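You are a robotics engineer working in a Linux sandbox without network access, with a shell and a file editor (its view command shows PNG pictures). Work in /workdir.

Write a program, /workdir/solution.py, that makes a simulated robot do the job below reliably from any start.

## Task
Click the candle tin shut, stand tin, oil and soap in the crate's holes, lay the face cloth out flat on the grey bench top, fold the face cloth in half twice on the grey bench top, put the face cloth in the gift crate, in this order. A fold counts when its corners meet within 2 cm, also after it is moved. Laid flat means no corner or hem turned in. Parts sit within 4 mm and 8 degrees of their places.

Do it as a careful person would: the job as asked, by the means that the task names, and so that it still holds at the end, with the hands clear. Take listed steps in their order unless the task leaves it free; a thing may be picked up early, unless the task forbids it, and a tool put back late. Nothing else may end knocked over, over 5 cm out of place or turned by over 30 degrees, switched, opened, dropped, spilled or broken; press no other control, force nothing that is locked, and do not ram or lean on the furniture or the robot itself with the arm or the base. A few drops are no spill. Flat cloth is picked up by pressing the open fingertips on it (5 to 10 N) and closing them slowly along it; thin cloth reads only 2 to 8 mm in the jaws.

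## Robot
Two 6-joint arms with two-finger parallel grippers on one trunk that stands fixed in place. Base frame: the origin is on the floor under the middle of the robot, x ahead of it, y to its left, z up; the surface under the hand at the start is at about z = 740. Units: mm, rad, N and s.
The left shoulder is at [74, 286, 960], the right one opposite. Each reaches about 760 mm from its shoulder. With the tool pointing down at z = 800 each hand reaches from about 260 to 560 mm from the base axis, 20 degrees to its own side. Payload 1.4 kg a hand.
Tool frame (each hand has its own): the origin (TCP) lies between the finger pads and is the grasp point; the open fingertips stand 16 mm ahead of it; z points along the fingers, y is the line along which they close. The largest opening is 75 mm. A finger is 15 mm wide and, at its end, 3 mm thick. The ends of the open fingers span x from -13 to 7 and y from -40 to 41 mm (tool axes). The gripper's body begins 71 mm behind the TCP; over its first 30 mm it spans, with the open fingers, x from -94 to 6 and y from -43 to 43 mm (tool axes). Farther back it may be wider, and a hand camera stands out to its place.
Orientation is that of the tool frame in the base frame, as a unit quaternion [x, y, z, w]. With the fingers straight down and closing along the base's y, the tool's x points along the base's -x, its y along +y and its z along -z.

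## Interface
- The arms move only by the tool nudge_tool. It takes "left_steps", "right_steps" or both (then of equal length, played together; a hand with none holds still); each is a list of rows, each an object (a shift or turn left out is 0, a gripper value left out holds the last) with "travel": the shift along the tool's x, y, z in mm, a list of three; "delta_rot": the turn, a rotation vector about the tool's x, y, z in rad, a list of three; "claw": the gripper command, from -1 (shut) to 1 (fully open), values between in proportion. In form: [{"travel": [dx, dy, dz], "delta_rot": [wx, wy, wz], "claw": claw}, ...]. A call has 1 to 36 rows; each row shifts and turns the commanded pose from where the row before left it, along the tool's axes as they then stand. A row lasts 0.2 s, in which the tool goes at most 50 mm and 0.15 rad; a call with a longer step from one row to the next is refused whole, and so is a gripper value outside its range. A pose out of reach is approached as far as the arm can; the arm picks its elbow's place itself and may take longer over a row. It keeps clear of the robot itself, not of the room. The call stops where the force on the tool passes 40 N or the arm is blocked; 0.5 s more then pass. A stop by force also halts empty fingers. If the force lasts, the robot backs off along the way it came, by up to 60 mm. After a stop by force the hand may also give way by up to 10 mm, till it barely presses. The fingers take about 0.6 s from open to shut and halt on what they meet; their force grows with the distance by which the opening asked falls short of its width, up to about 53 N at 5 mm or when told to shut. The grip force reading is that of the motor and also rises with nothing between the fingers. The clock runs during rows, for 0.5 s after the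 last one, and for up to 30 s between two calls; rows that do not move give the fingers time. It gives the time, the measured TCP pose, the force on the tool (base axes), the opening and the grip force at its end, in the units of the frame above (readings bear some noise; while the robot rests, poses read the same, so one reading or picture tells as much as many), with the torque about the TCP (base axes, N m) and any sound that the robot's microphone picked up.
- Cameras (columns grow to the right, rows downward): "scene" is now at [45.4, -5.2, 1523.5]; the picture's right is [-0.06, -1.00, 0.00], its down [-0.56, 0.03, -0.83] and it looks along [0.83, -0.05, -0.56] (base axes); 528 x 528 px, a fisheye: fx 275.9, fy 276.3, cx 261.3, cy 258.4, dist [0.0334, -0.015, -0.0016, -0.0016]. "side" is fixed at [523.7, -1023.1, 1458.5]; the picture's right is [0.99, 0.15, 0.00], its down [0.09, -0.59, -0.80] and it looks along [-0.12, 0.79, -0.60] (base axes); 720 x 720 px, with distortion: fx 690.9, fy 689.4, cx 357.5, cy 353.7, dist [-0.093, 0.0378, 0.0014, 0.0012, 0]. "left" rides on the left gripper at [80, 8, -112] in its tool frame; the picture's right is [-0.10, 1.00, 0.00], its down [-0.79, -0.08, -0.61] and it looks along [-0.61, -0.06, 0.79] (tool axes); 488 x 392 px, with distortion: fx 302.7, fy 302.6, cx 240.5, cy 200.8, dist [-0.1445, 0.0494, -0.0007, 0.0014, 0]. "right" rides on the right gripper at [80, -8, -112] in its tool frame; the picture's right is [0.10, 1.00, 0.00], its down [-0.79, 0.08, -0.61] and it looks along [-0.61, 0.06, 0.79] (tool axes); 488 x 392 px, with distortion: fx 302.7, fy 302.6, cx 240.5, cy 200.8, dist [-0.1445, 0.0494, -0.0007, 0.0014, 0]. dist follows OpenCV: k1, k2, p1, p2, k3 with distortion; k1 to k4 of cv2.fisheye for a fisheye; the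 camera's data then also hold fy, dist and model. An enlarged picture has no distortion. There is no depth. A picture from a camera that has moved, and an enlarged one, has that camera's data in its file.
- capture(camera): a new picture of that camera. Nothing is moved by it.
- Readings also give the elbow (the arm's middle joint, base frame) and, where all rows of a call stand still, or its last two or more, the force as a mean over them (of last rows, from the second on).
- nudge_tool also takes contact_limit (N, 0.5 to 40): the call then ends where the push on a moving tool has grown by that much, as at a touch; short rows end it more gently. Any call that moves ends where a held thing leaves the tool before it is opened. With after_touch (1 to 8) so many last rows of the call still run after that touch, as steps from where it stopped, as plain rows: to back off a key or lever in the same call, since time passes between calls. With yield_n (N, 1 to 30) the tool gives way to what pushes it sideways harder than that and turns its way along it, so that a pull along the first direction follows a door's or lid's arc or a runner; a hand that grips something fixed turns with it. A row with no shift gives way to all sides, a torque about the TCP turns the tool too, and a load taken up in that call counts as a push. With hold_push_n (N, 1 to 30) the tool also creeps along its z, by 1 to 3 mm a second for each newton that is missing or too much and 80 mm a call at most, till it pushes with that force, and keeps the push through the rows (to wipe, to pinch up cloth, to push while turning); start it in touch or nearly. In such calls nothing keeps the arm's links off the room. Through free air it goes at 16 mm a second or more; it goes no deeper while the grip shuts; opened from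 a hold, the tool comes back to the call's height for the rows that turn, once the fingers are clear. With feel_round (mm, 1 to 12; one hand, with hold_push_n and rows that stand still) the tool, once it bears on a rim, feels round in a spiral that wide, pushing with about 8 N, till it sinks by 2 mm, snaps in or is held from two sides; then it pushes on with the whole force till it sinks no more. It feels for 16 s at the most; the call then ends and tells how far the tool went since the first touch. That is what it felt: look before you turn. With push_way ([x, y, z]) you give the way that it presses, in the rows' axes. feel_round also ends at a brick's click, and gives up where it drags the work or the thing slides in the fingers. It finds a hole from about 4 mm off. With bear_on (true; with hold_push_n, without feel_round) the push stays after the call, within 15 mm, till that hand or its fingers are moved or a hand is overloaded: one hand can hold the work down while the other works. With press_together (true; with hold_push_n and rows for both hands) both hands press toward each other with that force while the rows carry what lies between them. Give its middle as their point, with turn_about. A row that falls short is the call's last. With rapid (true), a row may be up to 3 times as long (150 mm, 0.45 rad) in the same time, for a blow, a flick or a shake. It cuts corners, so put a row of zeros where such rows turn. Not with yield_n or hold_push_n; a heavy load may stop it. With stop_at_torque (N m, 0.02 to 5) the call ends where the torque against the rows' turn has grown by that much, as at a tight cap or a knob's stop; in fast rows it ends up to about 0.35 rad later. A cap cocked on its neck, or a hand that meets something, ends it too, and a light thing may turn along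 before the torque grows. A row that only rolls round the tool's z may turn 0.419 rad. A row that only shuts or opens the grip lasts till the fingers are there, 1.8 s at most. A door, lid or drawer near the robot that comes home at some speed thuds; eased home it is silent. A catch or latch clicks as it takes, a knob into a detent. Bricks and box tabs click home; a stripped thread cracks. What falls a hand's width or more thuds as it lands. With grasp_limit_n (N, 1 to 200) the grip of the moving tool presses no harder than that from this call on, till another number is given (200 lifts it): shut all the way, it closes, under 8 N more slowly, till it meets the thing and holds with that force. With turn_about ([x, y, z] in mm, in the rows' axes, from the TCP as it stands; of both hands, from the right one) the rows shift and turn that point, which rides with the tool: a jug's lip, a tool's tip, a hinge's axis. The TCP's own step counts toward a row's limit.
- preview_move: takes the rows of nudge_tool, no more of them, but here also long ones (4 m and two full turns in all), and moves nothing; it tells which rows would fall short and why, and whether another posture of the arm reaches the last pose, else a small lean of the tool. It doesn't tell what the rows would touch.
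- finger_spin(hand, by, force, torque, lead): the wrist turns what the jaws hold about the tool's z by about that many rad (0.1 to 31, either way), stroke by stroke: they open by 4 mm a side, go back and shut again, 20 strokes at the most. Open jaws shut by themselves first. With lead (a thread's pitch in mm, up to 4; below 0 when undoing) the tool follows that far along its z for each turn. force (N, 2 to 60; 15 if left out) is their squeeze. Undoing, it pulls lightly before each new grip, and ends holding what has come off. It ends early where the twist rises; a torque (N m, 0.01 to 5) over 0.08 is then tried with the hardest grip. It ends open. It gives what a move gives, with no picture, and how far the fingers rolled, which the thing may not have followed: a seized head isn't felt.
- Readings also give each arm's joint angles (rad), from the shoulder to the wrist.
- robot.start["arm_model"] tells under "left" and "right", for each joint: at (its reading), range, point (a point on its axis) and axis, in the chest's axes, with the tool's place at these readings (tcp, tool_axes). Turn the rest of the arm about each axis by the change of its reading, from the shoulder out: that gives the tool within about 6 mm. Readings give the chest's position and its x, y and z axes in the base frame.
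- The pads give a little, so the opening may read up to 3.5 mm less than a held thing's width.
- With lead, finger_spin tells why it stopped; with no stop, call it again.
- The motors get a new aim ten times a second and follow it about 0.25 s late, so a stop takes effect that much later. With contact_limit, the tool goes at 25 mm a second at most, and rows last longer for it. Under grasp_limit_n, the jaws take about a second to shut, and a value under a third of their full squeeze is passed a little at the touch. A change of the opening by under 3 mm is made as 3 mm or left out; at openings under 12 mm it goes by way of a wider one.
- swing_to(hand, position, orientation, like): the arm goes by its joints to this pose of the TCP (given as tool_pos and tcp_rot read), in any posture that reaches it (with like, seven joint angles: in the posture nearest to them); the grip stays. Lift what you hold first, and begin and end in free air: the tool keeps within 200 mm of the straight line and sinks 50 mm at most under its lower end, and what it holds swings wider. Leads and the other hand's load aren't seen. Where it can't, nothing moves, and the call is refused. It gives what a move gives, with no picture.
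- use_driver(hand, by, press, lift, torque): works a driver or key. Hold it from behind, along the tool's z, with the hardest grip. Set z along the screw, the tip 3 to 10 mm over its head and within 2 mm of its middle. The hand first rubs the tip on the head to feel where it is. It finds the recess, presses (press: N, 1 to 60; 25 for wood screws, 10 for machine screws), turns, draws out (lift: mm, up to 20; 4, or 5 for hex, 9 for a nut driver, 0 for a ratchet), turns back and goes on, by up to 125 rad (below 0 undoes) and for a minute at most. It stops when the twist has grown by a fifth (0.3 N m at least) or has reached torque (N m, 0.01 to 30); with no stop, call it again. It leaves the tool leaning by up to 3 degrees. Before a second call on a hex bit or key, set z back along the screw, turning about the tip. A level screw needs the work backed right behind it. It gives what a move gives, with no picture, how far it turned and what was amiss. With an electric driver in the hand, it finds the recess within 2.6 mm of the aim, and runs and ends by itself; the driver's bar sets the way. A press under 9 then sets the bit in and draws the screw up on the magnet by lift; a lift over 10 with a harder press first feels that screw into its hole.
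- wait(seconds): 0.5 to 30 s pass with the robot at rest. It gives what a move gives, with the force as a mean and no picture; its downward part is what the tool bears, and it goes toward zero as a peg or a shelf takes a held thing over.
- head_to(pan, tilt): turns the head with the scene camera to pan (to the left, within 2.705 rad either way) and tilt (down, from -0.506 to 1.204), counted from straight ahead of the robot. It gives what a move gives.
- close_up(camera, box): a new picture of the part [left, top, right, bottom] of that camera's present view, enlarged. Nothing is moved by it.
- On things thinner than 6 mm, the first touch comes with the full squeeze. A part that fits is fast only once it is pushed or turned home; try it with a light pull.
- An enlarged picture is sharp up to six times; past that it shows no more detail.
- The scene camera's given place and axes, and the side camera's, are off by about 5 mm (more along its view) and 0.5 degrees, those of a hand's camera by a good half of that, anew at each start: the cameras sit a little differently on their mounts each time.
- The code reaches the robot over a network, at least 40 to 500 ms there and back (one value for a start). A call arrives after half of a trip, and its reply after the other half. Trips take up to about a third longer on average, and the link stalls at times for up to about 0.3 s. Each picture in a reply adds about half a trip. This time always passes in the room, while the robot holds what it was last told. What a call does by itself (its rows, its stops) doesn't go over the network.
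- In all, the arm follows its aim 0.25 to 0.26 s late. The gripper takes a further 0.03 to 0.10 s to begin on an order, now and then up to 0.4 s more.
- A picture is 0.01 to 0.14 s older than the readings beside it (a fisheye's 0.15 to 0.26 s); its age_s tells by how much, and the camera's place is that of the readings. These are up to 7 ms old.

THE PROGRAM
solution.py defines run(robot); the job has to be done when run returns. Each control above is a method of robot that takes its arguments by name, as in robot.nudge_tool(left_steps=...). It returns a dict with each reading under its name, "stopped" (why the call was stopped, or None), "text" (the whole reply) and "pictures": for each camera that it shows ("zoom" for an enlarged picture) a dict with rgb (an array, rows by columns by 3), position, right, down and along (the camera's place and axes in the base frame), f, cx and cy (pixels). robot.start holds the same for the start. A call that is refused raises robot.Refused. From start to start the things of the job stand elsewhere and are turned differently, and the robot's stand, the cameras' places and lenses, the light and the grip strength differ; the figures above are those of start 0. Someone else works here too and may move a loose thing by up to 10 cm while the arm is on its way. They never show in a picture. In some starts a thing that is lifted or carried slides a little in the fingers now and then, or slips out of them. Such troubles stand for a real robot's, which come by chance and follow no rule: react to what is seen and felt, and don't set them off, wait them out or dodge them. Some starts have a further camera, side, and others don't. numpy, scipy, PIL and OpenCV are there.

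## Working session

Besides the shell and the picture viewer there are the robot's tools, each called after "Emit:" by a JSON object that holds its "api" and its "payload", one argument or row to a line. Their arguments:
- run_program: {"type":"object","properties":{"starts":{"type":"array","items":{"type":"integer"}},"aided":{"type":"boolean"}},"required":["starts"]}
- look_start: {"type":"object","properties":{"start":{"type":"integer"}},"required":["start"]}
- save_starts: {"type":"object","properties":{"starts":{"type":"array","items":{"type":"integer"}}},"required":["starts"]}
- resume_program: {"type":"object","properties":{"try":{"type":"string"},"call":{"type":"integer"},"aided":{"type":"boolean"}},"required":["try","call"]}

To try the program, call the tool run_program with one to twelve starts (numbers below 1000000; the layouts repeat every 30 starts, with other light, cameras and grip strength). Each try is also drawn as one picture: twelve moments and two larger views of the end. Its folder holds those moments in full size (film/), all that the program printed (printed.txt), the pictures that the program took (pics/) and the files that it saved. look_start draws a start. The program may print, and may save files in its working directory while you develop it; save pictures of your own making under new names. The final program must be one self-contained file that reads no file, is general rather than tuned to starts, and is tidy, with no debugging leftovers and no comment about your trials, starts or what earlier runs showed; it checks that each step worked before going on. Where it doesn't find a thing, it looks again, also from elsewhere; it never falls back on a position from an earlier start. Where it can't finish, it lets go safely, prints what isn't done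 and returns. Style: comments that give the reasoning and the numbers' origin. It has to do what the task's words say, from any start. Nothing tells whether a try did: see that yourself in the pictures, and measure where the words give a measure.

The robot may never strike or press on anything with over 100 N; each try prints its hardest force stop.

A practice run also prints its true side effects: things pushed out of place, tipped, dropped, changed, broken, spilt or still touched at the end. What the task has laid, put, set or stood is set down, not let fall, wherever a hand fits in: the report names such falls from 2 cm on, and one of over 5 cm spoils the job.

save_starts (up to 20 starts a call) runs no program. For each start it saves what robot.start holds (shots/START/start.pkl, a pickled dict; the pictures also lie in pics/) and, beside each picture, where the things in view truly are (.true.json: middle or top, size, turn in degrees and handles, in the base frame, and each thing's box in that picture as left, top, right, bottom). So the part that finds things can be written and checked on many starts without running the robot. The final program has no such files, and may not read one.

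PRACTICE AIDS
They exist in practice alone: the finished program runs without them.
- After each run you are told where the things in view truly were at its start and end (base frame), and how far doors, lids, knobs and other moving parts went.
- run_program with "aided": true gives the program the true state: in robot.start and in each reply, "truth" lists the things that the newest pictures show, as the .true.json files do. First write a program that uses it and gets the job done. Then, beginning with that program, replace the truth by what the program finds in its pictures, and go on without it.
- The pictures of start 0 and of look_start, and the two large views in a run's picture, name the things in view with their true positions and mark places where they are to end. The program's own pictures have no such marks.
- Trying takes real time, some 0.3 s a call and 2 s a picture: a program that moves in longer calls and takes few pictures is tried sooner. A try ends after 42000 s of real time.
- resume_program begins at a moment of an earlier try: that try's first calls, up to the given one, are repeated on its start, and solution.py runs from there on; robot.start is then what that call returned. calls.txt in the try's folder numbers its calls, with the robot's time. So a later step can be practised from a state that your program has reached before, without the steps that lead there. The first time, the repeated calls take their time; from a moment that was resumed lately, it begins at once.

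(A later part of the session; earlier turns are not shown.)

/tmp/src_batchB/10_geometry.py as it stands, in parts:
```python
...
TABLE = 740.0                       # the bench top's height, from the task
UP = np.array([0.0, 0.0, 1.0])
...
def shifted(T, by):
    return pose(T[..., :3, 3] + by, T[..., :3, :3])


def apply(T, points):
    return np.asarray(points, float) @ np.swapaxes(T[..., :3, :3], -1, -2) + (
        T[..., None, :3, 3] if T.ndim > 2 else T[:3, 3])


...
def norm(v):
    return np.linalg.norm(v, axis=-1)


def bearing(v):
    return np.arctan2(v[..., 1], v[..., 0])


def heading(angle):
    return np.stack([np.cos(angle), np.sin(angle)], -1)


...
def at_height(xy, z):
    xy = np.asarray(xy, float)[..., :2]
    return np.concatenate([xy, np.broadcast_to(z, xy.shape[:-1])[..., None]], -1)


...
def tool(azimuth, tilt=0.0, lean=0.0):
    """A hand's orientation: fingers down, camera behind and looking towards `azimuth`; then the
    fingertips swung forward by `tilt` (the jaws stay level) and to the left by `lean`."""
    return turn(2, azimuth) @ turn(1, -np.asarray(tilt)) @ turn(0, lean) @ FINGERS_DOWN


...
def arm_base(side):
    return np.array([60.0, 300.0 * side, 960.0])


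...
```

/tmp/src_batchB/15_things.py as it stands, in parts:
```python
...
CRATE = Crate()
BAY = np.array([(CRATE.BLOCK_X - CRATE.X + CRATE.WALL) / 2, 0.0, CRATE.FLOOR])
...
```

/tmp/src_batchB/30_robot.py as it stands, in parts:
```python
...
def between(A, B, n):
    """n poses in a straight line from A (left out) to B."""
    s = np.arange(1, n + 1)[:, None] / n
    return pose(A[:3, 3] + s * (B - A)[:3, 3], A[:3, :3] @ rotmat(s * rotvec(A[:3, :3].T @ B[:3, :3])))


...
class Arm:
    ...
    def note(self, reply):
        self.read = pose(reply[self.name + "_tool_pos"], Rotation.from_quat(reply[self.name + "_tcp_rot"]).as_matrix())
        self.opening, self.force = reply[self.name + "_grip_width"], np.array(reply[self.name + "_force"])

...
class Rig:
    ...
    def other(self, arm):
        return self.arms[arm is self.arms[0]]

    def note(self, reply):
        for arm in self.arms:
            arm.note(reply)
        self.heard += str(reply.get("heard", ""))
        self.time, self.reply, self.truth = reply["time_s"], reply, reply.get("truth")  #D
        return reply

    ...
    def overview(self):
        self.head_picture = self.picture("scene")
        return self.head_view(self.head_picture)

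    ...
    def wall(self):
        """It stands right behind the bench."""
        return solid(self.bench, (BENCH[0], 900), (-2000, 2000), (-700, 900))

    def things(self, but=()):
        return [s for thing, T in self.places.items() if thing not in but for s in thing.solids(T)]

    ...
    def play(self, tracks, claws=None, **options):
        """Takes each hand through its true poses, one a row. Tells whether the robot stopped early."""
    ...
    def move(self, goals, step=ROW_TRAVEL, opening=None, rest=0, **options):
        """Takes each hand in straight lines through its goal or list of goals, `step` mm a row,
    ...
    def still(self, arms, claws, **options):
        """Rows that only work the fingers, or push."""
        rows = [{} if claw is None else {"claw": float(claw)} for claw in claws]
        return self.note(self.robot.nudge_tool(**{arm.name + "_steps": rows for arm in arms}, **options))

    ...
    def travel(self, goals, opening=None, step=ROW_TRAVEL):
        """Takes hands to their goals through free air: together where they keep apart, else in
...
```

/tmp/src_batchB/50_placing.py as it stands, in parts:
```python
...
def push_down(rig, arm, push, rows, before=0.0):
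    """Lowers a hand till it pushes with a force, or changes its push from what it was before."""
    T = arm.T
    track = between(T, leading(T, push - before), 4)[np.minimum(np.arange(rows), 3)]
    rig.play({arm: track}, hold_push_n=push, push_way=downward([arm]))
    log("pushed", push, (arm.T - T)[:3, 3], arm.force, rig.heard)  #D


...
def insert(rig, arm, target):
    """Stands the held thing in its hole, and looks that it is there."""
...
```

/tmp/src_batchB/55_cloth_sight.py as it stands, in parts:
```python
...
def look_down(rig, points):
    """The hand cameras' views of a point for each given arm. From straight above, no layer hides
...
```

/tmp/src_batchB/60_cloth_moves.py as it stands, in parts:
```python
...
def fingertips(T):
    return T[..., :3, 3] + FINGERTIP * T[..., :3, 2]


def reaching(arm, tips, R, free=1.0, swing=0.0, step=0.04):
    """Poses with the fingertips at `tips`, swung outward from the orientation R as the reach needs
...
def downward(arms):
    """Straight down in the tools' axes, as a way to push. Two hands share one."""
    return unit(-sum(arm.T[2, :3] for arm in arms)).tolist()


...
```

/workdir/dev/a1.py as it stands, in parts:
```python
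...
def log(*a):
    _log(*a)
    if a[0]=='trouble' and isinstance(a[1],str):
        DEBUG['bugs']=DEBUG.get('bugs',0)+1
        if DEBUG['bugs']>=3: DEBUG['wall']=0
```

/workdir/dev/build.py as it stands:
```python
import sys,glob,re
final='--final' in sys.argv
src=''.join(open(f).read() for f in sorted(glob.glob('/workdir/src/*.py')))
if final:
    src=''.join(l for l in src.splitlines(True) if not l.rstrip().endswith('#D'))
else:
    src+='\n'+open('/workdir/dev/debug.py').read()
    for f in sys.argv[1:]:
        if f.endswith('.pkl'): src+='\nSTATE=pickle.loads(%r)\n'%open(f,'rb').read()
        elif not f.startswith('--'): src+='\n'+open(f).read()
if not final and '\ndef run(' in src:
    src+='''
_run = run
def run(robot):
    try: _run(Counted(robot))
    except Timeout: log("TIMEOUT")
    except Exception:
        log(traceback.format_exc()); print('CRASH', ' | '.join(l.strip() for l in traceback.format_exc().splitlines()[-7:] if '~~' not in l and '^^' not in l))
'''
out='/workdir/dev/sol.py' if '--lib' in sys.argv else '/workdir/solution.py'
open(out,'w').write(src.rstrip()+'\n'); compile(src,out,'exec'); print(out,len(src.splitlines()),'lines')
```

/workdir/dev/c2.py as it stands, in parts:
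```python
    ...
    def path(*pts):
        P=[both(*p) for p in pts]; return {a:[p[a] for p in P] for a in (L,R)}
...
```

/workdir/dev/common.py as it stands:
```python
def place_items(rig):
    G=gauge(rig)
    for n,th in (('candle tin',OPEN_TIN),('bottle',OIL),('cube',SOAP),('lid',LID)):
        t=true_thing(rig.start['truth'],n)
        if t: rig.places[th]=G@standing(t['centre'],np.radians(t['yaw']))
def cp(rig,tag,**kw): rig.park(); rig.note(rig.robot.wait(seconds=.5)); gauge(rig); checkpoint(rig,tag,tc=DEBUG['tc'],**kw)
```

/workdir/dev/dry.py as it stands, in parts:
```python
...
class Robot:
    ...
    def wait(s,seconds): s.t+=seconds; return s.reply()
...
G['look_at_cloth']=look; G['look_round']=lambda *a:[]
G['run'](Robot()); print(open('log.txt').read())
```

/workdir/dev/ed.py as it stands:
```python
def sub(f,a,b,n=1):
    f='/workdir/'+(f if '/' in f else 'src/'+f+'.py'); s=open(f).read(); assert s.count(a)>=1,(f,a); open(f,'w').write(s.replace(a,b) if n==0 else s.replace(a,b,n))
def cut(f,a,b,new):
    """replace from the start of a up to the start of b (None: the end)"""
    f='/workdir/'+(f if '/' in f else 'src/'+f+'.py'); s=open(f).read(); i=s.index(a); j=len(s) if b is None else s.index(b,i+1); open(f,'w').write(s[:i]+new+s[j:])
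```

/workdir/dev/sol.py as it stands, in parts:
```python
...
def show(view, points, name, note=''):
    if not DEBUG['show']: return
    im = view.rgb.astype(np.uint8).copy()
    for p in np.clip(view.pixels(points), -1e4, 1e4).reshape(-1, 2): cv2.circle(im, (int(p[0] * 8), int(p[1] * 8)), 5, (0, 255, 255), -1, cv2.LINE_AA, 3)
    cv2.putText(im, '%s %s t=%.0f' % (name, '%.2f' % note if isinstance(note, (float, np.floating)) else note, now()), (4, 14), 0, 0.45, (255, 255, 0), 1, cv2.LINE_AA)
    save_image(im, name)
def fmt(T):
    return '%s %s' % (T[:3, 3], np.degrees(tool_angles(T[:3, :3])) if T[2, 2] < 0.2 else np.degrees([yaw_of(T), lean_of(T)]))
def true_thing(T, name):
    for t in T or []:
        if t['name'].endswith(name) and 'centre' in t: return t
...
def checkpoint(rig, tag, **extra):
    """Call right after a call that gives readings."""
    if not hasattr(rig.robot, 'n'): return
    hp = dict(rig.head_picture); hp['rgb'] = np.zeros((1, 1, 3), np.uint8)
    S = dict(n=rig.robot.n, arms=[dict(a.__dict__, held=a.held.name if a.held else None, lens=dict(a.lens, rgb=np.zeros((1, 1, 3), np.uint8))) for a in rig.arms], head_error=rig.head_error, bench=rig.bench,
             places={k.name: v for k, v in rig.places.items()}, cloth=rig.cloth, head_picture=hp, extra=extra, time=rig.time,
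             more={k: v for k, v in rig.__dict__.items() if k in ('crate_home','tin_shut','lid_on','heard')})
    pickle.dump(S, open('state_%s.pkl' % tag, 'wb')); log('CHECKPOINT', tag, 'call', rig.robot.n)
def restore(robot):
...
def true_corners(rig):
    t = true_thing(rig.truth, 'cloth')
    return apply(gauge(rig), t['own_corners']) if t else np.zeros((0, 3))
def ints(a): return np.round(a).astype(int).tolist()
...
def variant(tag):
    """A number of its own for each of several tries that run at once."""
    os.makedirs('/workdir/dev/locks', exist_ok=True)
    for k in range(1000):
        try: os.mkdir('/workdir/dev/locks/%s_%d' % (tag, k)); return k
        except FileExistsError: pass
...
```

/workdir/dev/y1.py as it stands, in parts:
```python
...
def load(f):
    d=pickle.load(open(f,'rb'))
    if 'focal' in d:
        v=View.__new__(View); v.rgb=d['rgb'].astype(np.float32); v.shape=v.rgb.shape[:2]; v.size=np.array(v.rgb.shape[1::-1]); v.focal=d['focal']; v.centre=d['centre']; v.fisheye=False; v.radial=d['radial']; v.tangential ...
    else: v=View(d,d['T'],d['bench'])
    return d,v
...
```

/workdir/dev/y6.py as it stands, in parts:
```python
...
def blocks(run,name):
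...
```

```bash
cd /workdir; for s in 95 72 79 68 84 66 88 62 73 82 85 80; do echo "== $s $(grep FILLED runs/037_start$s/log.txt | cut -c1-7)"; sed -n '/FILLED/,$p' runs/037_start$s/log.txt | grep "trouble\|RES \|CYCLE\|CHANCE\|Error\|TIMEOUT\|CHECKPOINT flat" | sed 's/\[\[.*\]\] RES/RES/; s/  T //; s/CHECKPOINT//; s/ call.*//; s/ after \[[^]]*\]//; s/\(CHANCE [0-9.]*\).*/\1/; s/\(CYCLE .\).*/\1/; s/RES \[\[.*\]\] SPREAD/S/; s/trouble//' | awk '{$1=int($1); printf "%s | ", substr($0,1,60)}' | cut -c1-900; echo; done
```

```text
== 95  525.6 
525 CYCLE 0 | 619 flat0 | 649 f1 RES L [-11, -10, 12] R [-1, 2, 8] | 677 f2 S 15 | 682 CHANCE 0.41 | 732 st S 21 | 737 CHANCE 0.10 | 737 CYCLE 1 | 826 the cloth slipped out | 898 flat1 | 923 f1 RES L [-7, -12, 9] R [-5, -4, 19] | 956 f2 S 13 | 961 CHANCE 0.94 | 1009 st S 18 | 1015 CHANCE 0.44 | 

== 72  235.5 
235 CYCLE 0 | 450 flat0 | 479 f1 RES L [-56, -5, 14] R [-40, 1, 24] | 479 the corners of the first fold do not meet | 479 CYCLE 1 | 537 flat1 | 564 f1 RES L [11, -20, 10] R [-1, 2, 7] | 594 f2 S 12 | 599 CHANCE 0.96 | 654 st S 18 | 658 CHANCE 0.58 | 658 CYCLE 2 | 834 flat2 | 861 f1 RES L [3, -5, 11] R [-5, -1, 11] | 891 f2 S 16 | 897 CHANCE 0.00 | 961 st S 18 | 965 CHANCE 0.00 | 

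== 79  233.6 
233 CYCLE 0 | 235 the crate cannot be slid to a better place | 279 there is no room on the bench for the cloth within both  | 279 CYCLE 1 | 323 there is no room on the bench for the cloth within both  | 323 CYCLE 2 | 384 there is no room on the bench for the cloth within both  | 384 CYCLE 3 | 433 there is no room on the bench for the cloth within both  | 433 CYCLE 4 | 464 the cloth slipped out | 470 there is no room on the bench for the cloth within both  | 

== 68  466.7 
466 CYCLE 0 | 482 the fingers met something at the crate's wall | 515 the crate cannot be slid to a better place | 577 the fingers met something at the crate's wall | 761 flat0 | 789 f1 RES L [-6, -12, 19] R [2, -1, 12] | 822 f2 S 15 | 827 CHANCE 0.90 | 878 st S 24 | 884 CHANCE 0.25 | 884 CYCLE 1 | 892 the crate cannot be slid to a better place | 900 the cloth cannot be moved out of the way | 922 the fingers met something at the crate's wall | 939 the fingers met something at the crate's wall | 956 the fingers met something at the crate's wall | 1169 flat1 | 1201 f1 RES L [0, -13, 10] R [-2, -4, 9] | 1237 f2 S 13 | 1244 CHANCE 0.99 | 1295 st S 22 | 1301 CHANCE 0.79 | 1320 the fingers met something at the crate's wall | 1336 the fingers met something at the crate's wall | 1351 the fingers met something at the crate's wall | 

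== 84  348.6 
348 CYCLE 0 | 350 the crate cannot be slid to a better place | 450 flat0 | 476 f1 RES L [-5, -12, 9] R [2, -4, 7] | 502 f2 S 11 | 507 CHANCE 1.00 | 513 no hand can carry the folded cloth to the crate | 513 CYCLE 1 | 653 the cloth slipped out | 789 the cloth slipped out | 880 flat1 | 910 f1 RES L [0, -4, 7] R [-1, 0, 12] | 939 f2 S 12 | 944 CHANCE 0.89 | 1025 st S 25 | 1030 CHANCE 0.10 | 1030 CYCLE 2 | 1217 flat2 | 1217 TIMEOUT | 1262 the fingers met something at the crate's wall | 1296 the crate cannot be slid to a better place | 1299 the crate cannot be slid to a better place | 1302 the crate cannot be slid to a better place | 1304 the crate cannot be slid to a better place | 1304 the crate is not back in its place | 

== 66  614.8 
614 CYCLE 0 | 771 the cloth slipped out | 904 flat0 | 927 f1 RES L [8, -12, 12] R [2, -7, 6] | 961 f2 S 16 | 966 CHANCE 0.97 | 1010 st S 18 | 1014 CHANCE 0.93 | 

== 88  246.2 
246 CYCLE 0 | 399 flat0 | 421 f1 RES L [-6, -9, 16] R [-4, 2, 8] | 447 f2 S 20 | 453 CHANCE 0.66 | 497 st S 17 | 501 CHANCE 0.26 | 501 CYCLE 1 | 813 flat1 | 839 f1 RES L [-13, -9, 13] R [-11, 3, 16] | 864 f2 S 16 | 869 CHANCE 0.35 | 914 st S 25 | 917 CHANCE 0.01 | 

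== 62  845.6 
845 CYCLE 0 | 917 flat0 | 941 f1 RES L [12, -21, 10] R [-14, -16, 8] | 941 the corners of the first fold do not meet | 941 CYCLE 1 | 1033 flat1 | 1056 f1 RES L [10, -32, 7] R [-40, -25, 11] | 1056 the corners of the first fold do not meet | 1056 CYCLE 2 | 1159 flat2 | 1192 f1 RES L [-57, -23, 9] R [-64, 4, 20] | 1192 an arm was stopped on its way | 

== 73  226.0 
226 CYCLE 0 | 294 flat0 | 318 f1 RES L [-57, -7, 12] R [-20, 0, 30] | 318 the corners of the first fold do not meet | 318 CYCLE 1 | 400 flat1 | 428 f1 RES L [6, -4, 9] R [-1, 3, 15] | 454 f2 S 15 | 459 CHANCE 0.79 | 506 st S 14 | 512 CHANCE 0.54 | 512 CYCLE 2 | 710 flat2 | 733 f1 RES L [-6, -3, 14] R [-3, 6, 11] | 759 f2 S 18 | 764 CHANCE 0.42 | 809 st S 44 | 816 CHANCE 0.00 | 816 CYCLE 3 | 898 the cloth slipped out | 1014 flat3 | 1014 TIMEOUT | 

== 82  250.3 
250 CYCLE 0 | 283 the cloth slipped out | 412 flat0 | 436 f1 RES L [4, -23, 11] R [3, 5, 4] | 436 the corners of the first fold do not meet | 436 CYCLE 1 | 607 flat1 | 631 f1 RES L [2, -4, 7] R [15, 10, 10] | 660 f2 S 31 | 666 CHANCE 0.10 | 714 st S 37 | 718 CHANCE 0.01 | 718 CYCLE 2 | 876 flat2 | 904 f1 RES L [7, -8, 9] R [0, -2, 12] | 932 f2 S 16 | 937 CHANCE 0.88 | 985 st S 22 | 989 CHANCE 0.45 | 

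== 85  812.5 
812 CYCLE 0 | 994 flat0 | 1027 f1 RES L [0, -37, 13] R [-47, 13, 8] | 1027 the corners of the first fold do not meet | 1027 CYCLE 1 | 1166 the cloth slipped out | 1269 TIMEOUT | 

== 80  187.5 
187 CYCLE 0 | 331 flat0 | 358 f1 RES L [6, -5, 10] R [-9, -1, 8] | 385 f2 S 21 | 390 CHANCE 0.44 | 448 st S 15 | 452 CHANCE 0.50 | 452 CYCLE 1 | 579 flat1 | 607 f1 RES L [7, -22, 10] R [-10, -1, 14] | 607 the corners of the first fold do not meet | 607 CYCLE 2 | 714 flat2 | 743 f1 RES L [0, -13, 10] R [-14, 4, 11] | 779 f2 S 17 | 784 CHANCE 0.50 | 835 st S 20 | 842 CHANCE 0.17 | 
```

```bash
cd /workdir; cat dev/y6.py | head -20; cat dev/g4.py; python3 dev/g4.py 037 | cut -c1-230
```

```text
import re,ast,glob,sys,numpy as np
np.set_printoptions(precision=0,suppress=True,linewidth=200)
def blocks(run,name):
    out=[]
    for r in sorted(glob.glob('/workdir/runs/%s_start*'%run)):
        var=None
        for l in open(r+'/log.txt'):
            if 'VAR' in l: var=l[7:].strip()
            m=re.match(r'\s*(\S+)\s+T %s (\w+) (\[.*?\]) (\[\[.*?\]\]) ?(\[\[.*?\]\])?'%name,l)
            if m:
                if m[2]=='before': out.append({'run':r.split('start')[1],'var':var,'t':m[1]})
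                out[-1][m[2]]=[np.array(ast.literal_eval(x),float) if x else None for x in m.groups()[2:]]
    return out
if __name__=='__main__':
  for b in blocks(sys.argv[1],'f2'):
    if 'taut' not in b or 'after' not in b: continue
    B,T,L,A=[b[k][1][:,:2] for k in ('before','taut','laid','after')]; tips=b['laid'][2][0]; tt=b['taut'][2][0]
    print(b['run'],b['var'][-5:-1],'w',b['taut'][0],'within %.0f'%b['within'],'shove',T[0]-B[0],'later',A[0]-T[0],'L4-tips taut',T[3]-tt[:2],'after',A[3]-tips[:2],'L4-env',A[3]-A[:2].max(0),'L3-L4',B[2]-B[3],A[2]-A[3],'L2-L1',B[1]-B[0],A[1]-A[0])
import sys,re,glob; sys.path.insert(0,'dev')
from sol import *
from y6 import blocks
import sol
R_=sys.argv[1]
B=[b for b in blocks(R_,'st')]
car={}
for r in sorted(glob.glob('runs/%s_start*'%R_)):
    L=open(r+'/log.txt').read().split('\n')
    for i,l in enumerate(L):
        if 'T st before' in l: car[(r.split('start')[1],l.split()[0])]=L[i-1]
class A:
    def __init__(s,side): s.side=side; s.errors=np.zeros(15)
    joints=Arm.joints; slack=Arm.slack
rel=lambda X:(X[:,:2]-X[3,:2])
for b in B:
    if 'after' not in b or 'laid' not in b: continue
    l=car[(b['run'],b['t'])]
    n=[float(x) for x in re.findall(r'-?\d+\.?\d*',l)]
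    arm=A(1 if 'left' in l else -1); R=tool(*np.radians(n[1:3]))
    st=standing(n[3:5],np.radians(n[6]),n[5]); si=standing(n[8:10],np.radians(n[11]),n[10])
    out=[]
    for F,rows,fr in ((st,[(0,0)],0.),(si,[(85,75)],1.),(si,[(0,20)],1.)):
        T,c=holding(arm,stations(F,rows),np.zeros(2),R,fr); out.append((inv(F)@T[0])[:3,:3])
    rv=[np.degrees(rotvec(o@out[0].T)).round() for o in out[1:]]
    Bf,P,Ld,Af=[b[k][1] for k in ('before','pinched','laid','after')]
    sp=lambda X:np.linalg.norm(X[:,None,:2]-X[:,:2],axis=-1).max()
    print(b['run'],b['var'][5:9],arm.side,n[1:3],'yaw %4.0f'%np.degrees(wrap(yaw_of(si)-yaw_of(st))),'rot',rv[0],rv[1],'S %2.0f %2.0f'%(sp(Bf),sp(Af)),'dA',(rel(Af)-rel(Bf))[:3].ravel(),'z',Bf[:,2]+12,'tipP',b['pinched'][2][0],'rel0',rel(Bf)[:3].ravel())Traceback (most recent call last):
  File "/workdir/dev/g4.py", line 24, in <module>
    T,c=holding(arm,stations(F,rows),np.zeros(2),R,fr); out.append((inv(F)@T[0])[:3,:3])
        ~~~~~~~^^^^^^^^^^^^^^^^^^^^^^^^^^^^^^^^^^^^^^^
  File "/workdir/dev/sol.py", line 2062, in holding
    return reaching(arm, tips, frames[..., :3, :3] @ R, free, swing, step)
  File "/workdir/dev/sol.py", line 2041, in reaching
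    cost = np.where((arm.slack(T) > 0.1) & bent & (lowest > TABLE + 18), cost, np.inf)
                     ~~~~~~~~~^^^
  File "/workdir/dev/sol.py", line 746, in slack
    return np.min([stops] + [2 * (abs(q - limit).max(-1) - 0.15) for limit in self.limits], 0)
                                                                              ^^^^^^^^^^^
AttributeError: 'A' object has no attribute 'limits'
```

```bash
cd /workdir; cat > dev/g5.py <<'EOF'
import sys,re,glob; sys.path.insert(0,'dev')
import numpy as np
from y6 import blocks
R_=sys.argv[1]; car={}; ch={}
for r in sorted(glob.glob('runs/%s_start*'%R_)):
    L=open(r+'/log.txt').read().split('\n'); s=r.split('start')[1]
    for i,l in enumerate(L):
        if 'T st before' in l:
            car[(s,l.split()[0])]=L[i-1]; ch[(s,l.split()[0])]=[x for x in L[i:i+25] if 'CHANCE' in x][:1]
rel=lambda X:(X[:,:2]-X[3,:2]); I=lambda x:' '.join('%3d'%v for v in np.round(np.ravel(x)))
sp=lambda X:np.linalg.norm(X[:,None,:2]-X[:,:2],axis=-1).max(); D=[];RB=[];RA=[]
print('run tilt yaw | S | rel before (L1 L2 L3) | rel after | L4-tip before, after | z after | est after')
for b in blocks(R_,'st'):
    if 'after' not in b or 'laid' not in b: continue
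    n=[float(x) for x in re.findall(r'-?\d+\.?\d*',car[(b['run'],b['t'])])]
    Bf,P,Ld,Af=[b[k][1] for k in ('before','pinched','laid','after')]; c=ch[(b['run'],b['t'])]
    est=[int(x) for x in re.findall(r'-?\d+',c[0].split('CHANCE')[1][5:])] if c else []
    print(b['run'],I([n[2],(n[11]-n[6]+180)%360-180]),'|',I([sp(Bf),sp(Af)]),'|',I(rel(Bf)[:3]),'|',I(rel(Af)[:3]),'|',I([Bf[3,:2],Af[3,:2]]),'|',I(Af[:,2]),'|',I(est[:6]+est[8:]))
    if sp(Af)<30: D.append((rel(Af)-rel(Bf))[:3]); RB.append(rel(Bf)[:3]); RA.append(rel(Af)[:3])
for n,X in (('before',RB),('after',RA),('diff',D)): print(n,I(np.mean(X,0)),'sd',I(np.std(X,0)))
EOF
python3 dev/g5.py 037
```

```text
run tilt yaw | S | rel before (L1 L2 L3) | rel after | L4-tip before, after | z after | est after
66  14 -54 |  16  19 |   2   7   9   9  15   4 |  16 -10  12  -1  14   3 |  90  63  81  68 |   5   8  14  26 |   7  -3   5  -2  13  -3  15   2
68  29  37 |  16  24 |  10  -1  12   2  15  -5 |  18  -7  14  -3  20 -13 |  87  75  88  87 |   3  12  17  27 |   3  -8   7  -9  14 -17  17   1
68  40  22 |  14  22 |   1   6   4   4  12  -2 |   0  12   2   4  12  -6 |  95  68 101  67 |   4   9  16  23 |   1  -6   5  -6   8 -11  11   4
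72  29  10 |  13  17 |   7   6   5   3  -5  10 |  11  13  11   3   1   8 |  95  64  93  43 |   7  11  16  26 |   2   1   0  -8   9   4  12  11
72  29  -2 |  16  18 |  14   0  15  -5  11  -1 |  13 -13  11  -9  14 -11 |  98  47  81  58 |   4  10  19  20 |  14 -53  14 -59  15 -11  15   1
73  29  53 |  15  14 |  15  -1  13  -1  12   3 |  12  -5  12  -8  13  -3 |  88  72  98  68 |   3  10  15  25 |  10 -11   9 -15  13  -5  13   1
73  29  62 |  18  45 |  18  -1  12  -4  15  -7 |  41 -18  20  -6  21  -9 |  89  74  70  73 |   9  10  17  19 |   9 -10   5 -15  31 -18  36  -5
80  29 -48 |  21  15 |   2  21   3  13  14   5 |   5  14   7  10  11   1 |  93  58  96  46 |   6  11  16  24 |   1   9   0  -2  13  -1  14  12
80  29 -45 |  17  20 |   6  15   1   2   9  -2 |   5  16   9  -3  12  -3 |  91  68  74  67 |   4   9  15  24 |   4  10   3 -12  10  -7  12  13
82  14 -58 |  31  37 |   7  -4  -3  10  25  -3 |  14 -17   3  -4  29 -23 |  92  71  78  72 |   3  10   8  22 |   5 -17   0  -7  24  -9  26   0
82  14 -48 |  15  22 |  -1   6   1   7  14   3 |   8  -2  11  -1  22   0 |  94  69  44  75 |   4  11  18  23 |   4 -11   2  -5  17  -4  19   2
84  40 -11 |  13  26 |  10   3  11   1  12  -4 |  20  -6  22 -13  14 -10 |  87  69  74  70 |   6  11  16  19 |   1  -6   7  -7  20 -13  22  -1
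88  14 -76 |  20  18 |  20  -4  17  -6  10  -6 |   7   1  14 -10  12 -13 |  86  73  67  75 |   3  10  15  25 |   9 -10   9 -16  10 -19  11   1
88  14 -76 |  16  25 |  13   1  10  -4  11 -12 |  19 -10  11  -5  19 -16 |  91  73  51  87 |  13  14  17  18 |   8  -8   7 -21  16 -24  19   1
95  14 -18 |  14  21 |  13   0  11   0  10 -10 |   6   6   8  -5   8 -15 |  90  71  85  69 |   5  10  16  18 |   5  -9   5 -13   8 -24   8   3
95  14  -8 |  13  18 |   3  -1   6  -2   7 -11 |   7   0   9  -7  12 -14 |  93  71  83  76 |   3  11  16  22 |   0  -8   5 -13   9 -17  11   2
before   8   4   8   2  10  -2 sd   6   7   5   5   5   6
after  10   1  11  -3  13  -7 sd   6  10   4   6   5   7
diff   2  -4   2  -5   3  -5 sd   7   8   5   4   3   3
```

```bash
cd /workdir; grep -h "CHECKPOINT stowed0\|CYCLE 1" runs/037_start{80,88,73}/log.txt; grep -h -B1 "T st before" runs/037_start{80,88,73}/log.txt | grep carry | cut -c1-150; grep -h " crate \[" runs/037_start88/log.txt | tail -1; grep -n "^BAY\|^CRATE\|BLOCK\|^LAYER" src/15_things.py src/55_cloth_sight.py | head; sed -n '/^def leading/,/^def [a-z_]*(.*/p;/^def push_down/,/^$/p' src/50_placing.py | head -24
cat > dev/s2.py <<'EOF'
def run(robot):
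    rig=restore(robot); rig.note(rig.robot.wait(seconds=.5)); rig.overview(); v=variant('s2')
    opening,inset,push,steps=eval(open('/workdir/dev/s2.txt').read())
    idx=pickle.load(open('/workdir/runs/%s/state_quarter0.pkl'%TRY,'rb'))['extra']['idx']; ia,ib,ic,id_=idx; order=[ic,ib,ia,id_]
    crate=rig.places[CRATE]; C=true_corners(rig)[order]; c=apply(inv(crate),C)[3]; sg=np.sign(c[:2]-BAY[:2])
    corner=np.array([60 if sg[0]>0 else -136,96*sg[1]]); out=crate[:2,:2]*sg
    def state(tag,arm=None):
        cr=true_thing(rig.truth,'crate'); P=apply(inv(crate),true_corners(rig)[order]); Q=(P[:,:2]-corner)*sg
        print(tag,ints(np.c_[Q,P[:,2]-5]),'S %.0f'%norm(Q[:,None]-Q).max(),'tip',arm and ints((apply(inv(crate),fingertips(arm.T))[:2]-corner)*sg),arm and ints(arm.force),cr and cr['centre'][:2])
    state('start'); top=(c[:2]-corner)*sg; W=lambda q,h:at_height(apply(crate,at_height(corner+sg*q,0))[:2],TABLE+h)
    tips=np.array([W(top-inset,85),W(top-inset,33),W(np.zeros(2)+steps[-1]-inset,33),W(np.zeros(2)+steps[-1]-inset,85)]); plans=[]; diag=bearing(out.sum(1))
    for arm,line in product(rig.arms,(diag,diag+np.pi) if opening else diag+np.arange(8)*np.pi/4):
        way,cost=reaching(arm,tips,tool(line)); room=rig.room(arm,way,opening,rig.other(arm).rest,rig.things()+[rig.wall()]).min()
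        if np.isfinite(cost.sum()) and room>0: plans.append((cost[1]-min(room,8)/50,arm,way,room))
    _,arm,way,room=min(plans,key=lambda p:p[0]); print(arm.name,fmt(way[1]),room)
    rig.travel({arm:way[0]},opening); rig.move({arm:way[1]},16); rig.still([arm],[None]*6,hold_push_n=push,push_way=downward([arm])); state('pressed',arm)
    at=top
    for s in steps:
        end=shifted(arm.T,W(np.zeros(2)+s,0)-W(at,0)); at=np.zeros(2)+s
        rig.play({arm:np.concatenate([between(arm.T,end,int(norm((end-arm.T)[:3,3])/4)+2),[end]])},hold_push_n=push,push_way=downward([arm])); state('over %d'%s,arm)
    rig.move({arm:[shifted(arm.T,UP*15),way[3]]},15); state('lifted',arm)
    view,=look_down(rig,{arm:W(np.zeros(2)-15,20)}); show(view,true_corners(rig),'down'); state('end')
EOF
echo "0.,28,3.,(-3,5,13)" > dev/s2.txt; echo "TRY='037_start88'" > dev/try.py; python3 dev/build.py dev/common.py dev/try.py dev/s2.py runs/037_start88/state_stowed0.pkl; cat > /tmp/dry2.py <<'EOF'
s=open('/workdir/dev/dry.py').read().replace("G['run'](Robot()); print(open('log.txt').read())","G['run'](Robot())")
exec(s)
EOF
python3 - <<'EOF'
import glob,pickle
for k,f in enumerate(sorted(glob.glob('/workdir/runs/037_start88/dbg/*cloth.pkl'))[:8]): print(k,pickle.load(open(f,'rb'))['truth'].get('centre'),end='; ')
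EOF
```

```text
 452.7 CHECKPOINT stowed0 call 217
 452.7 CYCLE 1 3242.35
 501.0 CHECKPOINT stowed0 call 246
 501.0 CYCLE 1 3255.29
 318.1 CYCLE 1 1780.50
 396.7 carry [('right', [90.0, 29.0])] [444.5  59.5 752. ] [-89.9   0. ] -> [ 603.4 -375.6  745. ] [-138.2    0. ] 0.24 rows 48
 790.8 carry [('right', [90.0, 29.0])] [447.2  59.1 752. ] [-92.8   0. ] -> [ 603.8 -375.6  745. ] [-138.1    0. ] 0.24 rows 48
 460.2 carry [('right', [90.0, 14.0])] [466.  41. 752.] [-88.7   0. ] -> [ 489.6 -258.6  745. ] [-165.    0.] 0.17 rows 40
 875.7 carry [('right', [90.0, 14.0])] [449.6  55.7 752. ] [-88.7   0. ] -> [ 489.5 -258.6  745. ] [-165.    0.] 0.17 rows 41
 465.4 carry [('right', [90.0, 29.0])] [457.6 112.1 752. ] [-86.6   0. ] -> [ 499.1 -250.3  745. ] [-34.   0.] 0.33 rows 45
 770.0 carry [('right', [90.0, 29.0])] [466.4  66.4 752. ] [-96.5   0. ] -> [ 499.1 -250.3  745. ] [-34.   0.] 0.30 rows 43
 875.7 crate [ 480.1 -300.5  740. ] [-75.   0.] 0.94 moved [-0. -0.]
src/15_things.py:60:    BLOCK_X, BLOCK_TOP = 60.0, 22.0
src/15_things.py:63:        x, y, w, top = self.X, self.Y, self.WALL, self.BLOCK_TOP
src/15_things.py:64:        block = rectangle((x - w - self.BLOCK_X) / 2, y - w, top, ((x - w + self.BLOCK_X) / 2, 0))
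src/15_things.py:73:                solid(T, (self.BLOCK_X, x), (-y, y), (0, self.BLOCK_TOP)),
src/15_things.py:81:CRATE = Crate()
src/15_things.py:82:BAY = np.array([(CRATE.BLOCK_X - CRATE.X + CRATE.WALL) / 2, 0.0, CRATE.FLOOR])
src/55_cloth_sight.py:5:LAYER = 6.0                         # how much each layer adds to a stack's height
def leading(T, push):
    """The aim at which a hand stays at T while it pushes straight down with so many newtons. Its
    wrist is soft, so a tilted hand would else shove the work away along its fingers."""
    lead = 2.3 * push * T[..., 2:3, 2] * T[..., :3, 2] * (1, 1, 0)
    return pose(T[..., :3, 3] + lead, rotmat(np.cross(lead, UP) / 240) @ T[..., :3, :3])


def push_down(rig, arm, push, rows, before=0.0):
def push_down(rig, arm, push, rows, before=0.0):
    """Lowers a hand till it pushes with a force, or changes its push from what it was before."""
    T = arm.T
    track = between(T, leading(T, push - before), 4)[np.minimum(np.arange(rows), 3)]
    rig.play({arm: track}, hold_push_n=push, push_way=downward([arm]))
    log("pushed", push, (arm.T - T)[:3, 3], arm.force, rig.heard)  #D

/workdir/solution.py 2971 lines
0 [333.0, 30.0, 765.0]; 1 [417.0, 95.0, 746.0]; 2 [472.0, 149.0, 747.0]; 3 [378.0, 75.0, 751.0]; 4 [419.0, 80.0, 754.0]; 5 [424.0, 77.0, 743.0]; 6 [469.0, 12.0, 753.0]; 7 [473.0, -257.0, 761.0]; 
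```

```bash
cd /workdir; echo "TRY='037_start80'" > dev/try.py; sed -i "s#opening,inset,push,steps=eval(open('/workdir/dev/s2.txt').read())#opening,inset,push,steps=ARGS#; s#idx=pickle.load.*\['idx'\];#idx=IDX;#" dev/s2.py; python3 - <<'EOF'
import pickle
idx=pickle.load(open('/workdir/runs/037_start80/state_quarter0.pkl','rb'))['extra']['idx']
open('/workdir/dev/try.py','w').write("IDX=%s\nARGS=0.,28,3.,(-3,5,13)\n"%idx)
EOF
python3 dev/build.py dev/common.py dev/try.py dev/s2.py runs/037_start80/state_stowed0.pkl; grep -n "CLOTH" runs/037_start80/log.txt | awk '{print NR-1,$2}' | tr '\n' ';' | cut -c1-120; python3 /tmp/dry2.py 037_start80 6 2>&1 | tail -12 | cut -c1-200; sed -n '216,218p' runs/037_start80/calls.txt | cut -c1-100
```

```text
/workdir/solution.py 2972 lines
0 196.1;1 245.0;2 294.4;3 331.4;4 385.9;5 448.8;6 464.2;7 508.5;8 546.6;9 579.6;10 622.5;11 672.3;12 714.4;13 779.5;14 8
  out of reach right [ 573.1 -493.1  793.2] -0.18
over 5 [[-38, -15, 6], [-42, -13, 11], [-51, -9, 16], [-52, -20, 24]] S 15 tip [-36, -15] [0, 0, 0] None
  out of reach right [ 572.3 -495.8  793.3] -0.18
  out of reach right [ 571.5 -498.5  793.4] -0.18
  out of reach right [ 570.7 -501.1  793.4] -0.18
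  out of reach right [ 569.9 -503.8  793.5] -0.17
  out of reach right [ 569.9 -503.8  793.5] -0.17
over 13 [[-38, -15, 6], [-42, -13, 11], [-51, -9, 16], [-52, -20, 24]] S 15 tip [-30, -5] [0, 0, 0] None
  out of reach right [ 568.8 -503.5  801.1] -0.17
  out of reach right [ 567.6 -503.1  808.7] -0.17
lifted [[-38, -15, 6], [-42, -13, 11], [-51, -9, 16], [-52, -20, 24]] S 15 tip [-15, -15] [0, 0, 0] None
end [[-38, -15, 6], [-42, -13, 11], [-51, -9, 16], [-52, -20, 24]] S 15 tip None None None
216 452.7 s nudge_tool
217 452.8 s close_up
218 456.3 s nudge_tool
```

```bash
cd /workdir; python3 - <<'EOF'
import sys; sys.path.insert(0,'/workdir/dev')
from ed import *
cut('dev/s2.py','    for arm,line in product','    _,arm,way,room','''    for arm,off,tilt in product(rig.arms,np.arange(-3,3.2,.3),(0,.2,.4,.55,.7)):
        line=bearing(tips[2]-arm_base(arm.side))+off
        if opening and abs(np.sin(line-diag))>.3 or tilt and abs(off)>1: continue
        way,cost=reaching(arm,tips,tool(line,tilt),np.array([1,0,0,1]))
        if cost[1:3].max()<.03 and np.isfinite(cost.sum()):
            room=rig.room(arm,way,opening,rig.other(arm).rest,rig.things()+[rig.wall()]).min()
            if room>-1: plans.append((tilt-min(room,8)/30+abs(off)/20,arm,way,room))
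''')
sub('dev/s2.py',"rig.still([arm],[None]*6,hold_push_n=push,push_way=downward([arm]));","push_down(rig,arm,push,7);")
EOF
python3 dev/build.py dev/common.py dev/try.py dev/s2.py runs/037_start80/state_stowed0.pkl; python3 /tmp/dry2.py 037_start80 5 2>&1 | tail -12 | cut -c1-200
```

```text
/workdir/solution.py 2976 lines
start [[-38, -15, 6], [-42, -13, 11], [-51, -9, 16], [-52, -20, 24]] S 15 tip None None None
right [ 559.2 -431.9  790.1] [-21.4  22.9  -0. ] 7.920100250408296
pressed [[-38, -15, 6], [-42, -13, 11], [-51, -9, 16], [-52, -20, 24]] S 15 tip [-82, -47] [0, 0, 0] None
over -3 [[-38, -15, 6], [-42, -13, 11], [-51, -9, 16], [-52, -20, 24]] S 15 tip [-33, -30] [0, 0, 0] None
over 5 [[-38, -15, 6], [-42, -13, 11], [-51, -9, 16], [-52, -20, 24]] S 15 tip [-25, -22] [0, 0, 0] None
over 13 [[-38, -15, 6], [-42, -13, 11], [-51, -9, 16], [-52, -20, 24]] S 15 tip [-17, -14] [0, 0, 0] None
lifted [[-38, -15, 6], [-42, -13, 11], [-51, -9, 16], [-52, -20, 24]] S 15 tip [-15, -15] [0, 0, 0] None
end [[-38, -15, 6], [-42, -13, 11], [-51, -9, 16], [-52, -20, 24]] S 15 tip None None None
```

Emit:
{"api": "resume_program", "payload": {
  "try": "037_start80",
  "call": 217,
  "aided": true
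}}

```text
start 80: the program ran to its end; ended at 474 s after 11 calls; force stops 0; side effects: none; picture: runs/038_start80/film.png
truly, at the start (base frame, mm): gift crate middle [568.0, -362.0, 760.0], turned 131.0 degrees; copper candle tin middle [314.0, -232.0, 765.0], turned 158.0 degrees; bath oil bottle middle [325.0, -374.0, 778.0], turned -140.0 degrees; soap cube middle [297.0, -540.0, 757.0], turned -130.0 degrees; copper tin lid middle [323.0, -452.0, 746.0], turned 64.0 degrees; face cloth middle [496.0, 10.0, 766.0], its own corners [[549.0, 57.0, 743.0], [449.0, 21.0, 743.0], [423.0, -127.0, 743.0], [559.0, 56.0, 743.0]], 27% lying open; grey bench top top [523.0, -100.0, 740.0], turned -90.0 degrees; gift crate top [593.0, -390.0, 745.0], turned 131.0 degrees
truly, at the end (base frame, mm): gift crate middle [569.0, -362.0, 760.0], turned 131.0 degrees; copper candle tin middle [458.0, -328.0, 770.0], turned -119.0 degrees; bath oil bottle middle [510.0, -284.0, 783.0], turned 142.0 degrees; soap cube middle [553.0, -244.0, 762.0], turned -139.0 degrees; copper tin lid middle [458.0, -328.0, 791.0], turned -76.0 degrees; face cloth middle [596.0, -428.0, 757.0], its own corners [[590.0, -520.0, 777.0], [598.0, -515.0, 784.0], [601.0, -512.0, 753.0], [598.0, -514.0, 763.0]], 24% lying open; grey bench top top [523.0, -100.0, 740.0], turned -90.0 degrees; gift crate top [594.0, -390.0, 745.0], turned 131.0 degrees
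start [[-38, -15, 6], [-42, -13, 11], [-51, -9, 16], [-52, -20, 24]] S 15 tip None None [568.0, -362.0]
right [ 559.2 -431.9  790.1] [-21.4  22.9  -0. ] 7.920100250408296
pressed [[-38, -15, 6], [-42, -13, 12], [-51, -9, 17], [-53, -21, 24]] S 16 tip [-83, -49] [-3, 1, 1] [568.0, -362.0]
over -3 [[-2, -22, 9], [-2, -19, 16], [-5, -12, 23], [-10, -25, 29]] S 13 tip [-38, -37] [-4, 4, 4] [568.0, -362.0]
over 5 [[-2, -22, 8], [-2, -18, 17], [-3, -8, 26], [-5, -19, 32]] S 14 tip [-31, -31] [-4, 5, 3] [569.0, -362.0]
over 13 [[-1, -21, 8], [-2, -18, 18], [-3, -8, 33], [-4, -17, 38]] S 13 tip [-24, -25] [-4, 5, 3] [569.0, -362.0]
lifted [[-2, -22, 8], [-2, -18, 18], [-3, -8, 32], [-2, -18, 39]] S 14 tip [-12, -8] [-2, 1, -1] [569.0, -362.0]
end [[-2, -22, 8], [-2, -18, 18], [-3, -8, 32], [-2, -18, 39]] S 14 tip None None [569.0, -362.0]
```

```bash
cd /workdir; python3 - <<'EOF'
import sys; sys.path.insert(0,'/workdir/dev')
from ed import *
cut('dev/s2.py','    tips=np.array([W(top','    _,arm,way,room','''    plans=[]; inset0=inset
    for arm,off,tilt in product(rig.arms,np.arange(-3,3.2,.3),(0,.2,.4,.55,.7)):
        line=bearing(W(top,0)-arm_base(arm.side))+off; inset=inset0+abs(heading(line+np.pi/2)@out)*opening/2
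        tips=np.array([W(top-inset,85),W(top-inset,33),W(3-inset,33),W(3-inset,85)])
        if tilt and abs(off)>1: continue
        way,cost=reaching(arm,tips,tool(line,tilt),np.array([1,0,0,1]))
        if cost[1:3].max()<.03 and np.isfinite(cost.sum()):
            room=rig.room(arm,way,opening,rig.other(arm).rest,rig.things()+[rig.wall()]).min()
            if room>-1: plans.append((tilt-min(room,8)/30+abs(off)/20+inset.max()/100,arm,way,room))
''')
sub('dev/s2.py',"way[3]]},15)","shifted(arm.T,UP*55)]},15)")
EOF
sed -i 's/^ARGS=.*/ARGS=56.,22,4.,(-20,-5,2,9)/' dev/try.py; python3 dev/build.py dev/common.py dev/try.py dev/s2.py runs/037_start80/state_stowed0.pkl; python3 /tmp/dry2.py 037_start80 5 2>&1 | tail -4 | cut -c1-200
```

```text
/workdir/solution.py 2977 lines
over 2 [[-38, -15, 6], [-42, -13, 11], [-51, -9, 16], [-52, -20, 24]] S 15 tip [-43, -37] [0, 0, 0] None
over 9 [[-38, -15, 6], [-42, -13, 11], [-51, -9, 16], [-52, -20, 24]] S 15 tip [-36, -30] [0, 0, 0] None
lifted [[-38, -15, 6], [-42, -13, 11], [-51, -9, 16], [-52, -20, 24]] S 15 tip [-36, -30] [0, 0, 0] None
end [[-38, -15, 6], [-42, -13, 11], [-51, -9, 16], [-52, -20, 24]] S 15 tip None None None
```

Emit:
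{"api": "resume_program", "payload": {
  "try": "037_start80",
  "call": 217,
  "aided": true
}}

```text
start 80: the program ran to its end; ended at 475 s after 12 calls; force stops 0; side effects: none; picture: runs/039_start80/film.png
truly, at the start (base frame, mm): gift crate middle [568.0, -362.0, 760.0], turned 131.0 degrees; copper candle tin middle [314.0, -232.0, 765.0], turned 158.0 degrees; bath oil bottle middle [325.0, -374.0, 778.0], turned -140.0 degrees; soap cube middle [297.0, -540.0, 757.0], turned -130.0 degrees; copper tin lid middle [323.0, -452.0, 746.0], turned 64.0 degrees; face cloth middle [496.0, 10.0, 766.0], its own corners [[549.0, 57.0, 743.0], [449.0, 21.0, 743.0], [423.0, -127.0, 743.0], [559.0, 56.0, 743.0]], 27% lying open; grey bench top top [523.0, -100.0, 740.0], turned -90.0 degrees; gift crate top [593.0, -390.0, 745.0], turned 131.0 degrees
truly, at the end (base frame, mm): gift crate middle [569.0, -362.0, 760.0], turned 131.0 degrees; copper candle tin middle [458.0, -328.0, 770.0], turned -119.0 degrees; bath oil bottle middle [510.0, -284.0, 783.0], turned 142.0 degrees; soap cube middle [553.0, -244.0, 762.0], turned -139.0 degrees; copper tin lid middle [458.0, -328.0, 791.0], turned -76.0 degrees; face cloth middle [602.0, -424.0, 757.0], its own corners [[585.0, -521.0, 770.0], [594.0, -515.0, 777.0], [599.0, -514.0, 756.0], [594.0, -517.0, 764.0]], 25% lying open; grey bench top top [523.0, -100.0, 740.0], turned -90.0 degrees; gift crate top [594.0, -390.0, 745.0], turned 131.0 degrees
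start [[-38, -15, 6], [-42, -13, 11], [-51, -9, 16], [-52, -20, 24]] S 15 tip None None [568.0, -362.0]
right [ 559.2 -414.4  790.1] [-1.9 22.9 -0. ] 10.407827678487184
pressed [[-38, -15, 7], [-42, -13, 13], [-53, -9, 18], [-54, -21, 24]] S 17 tip [-96, -60] [0, 1, 2] [568.0, -362.0]
over -20 [[-18, -20, 7], [-21, -18, 14], [-32, -14, 20], [-35, -27, 24]] S 18 tip [-71, -61] [-5, 3, 4] [569.0, -362.0]
over -5 [[-4, -14, 8], [-4, -11, 15], [-14, -6, 20], [-19, -19, 25]] S 16 tip [-52, -51] [-4, 4, 5] [569.0, -362.0]
over 2 [[-4, -14, 8], [-4, -11, 15], [-10, -4, 21], [-14, -17, 27]] S 13 tip [-47, -47] [-1, 4, 5] [569.0, -362.0]
over 9 [[-2, -18, 10], [-2, -13, 17], [-7, -4, 24], [-11, -15, 29]] S 15 tip [-41, -41] [-4, 5, 5] [569.0, -362.0]
lifted [[-2, -19, 11], [-3, -13, 19], [-6, -4, 25], [-4, -14, 32]] S 16 tip [-37, -33] [0, 0, -2] [569.0, -362.0]
end [[-2, -19, 11], [-3, -13, 19], [-6, -4, 25], [-4, -14, 32]] S 16 tip None None [569.0, -362.0]
```

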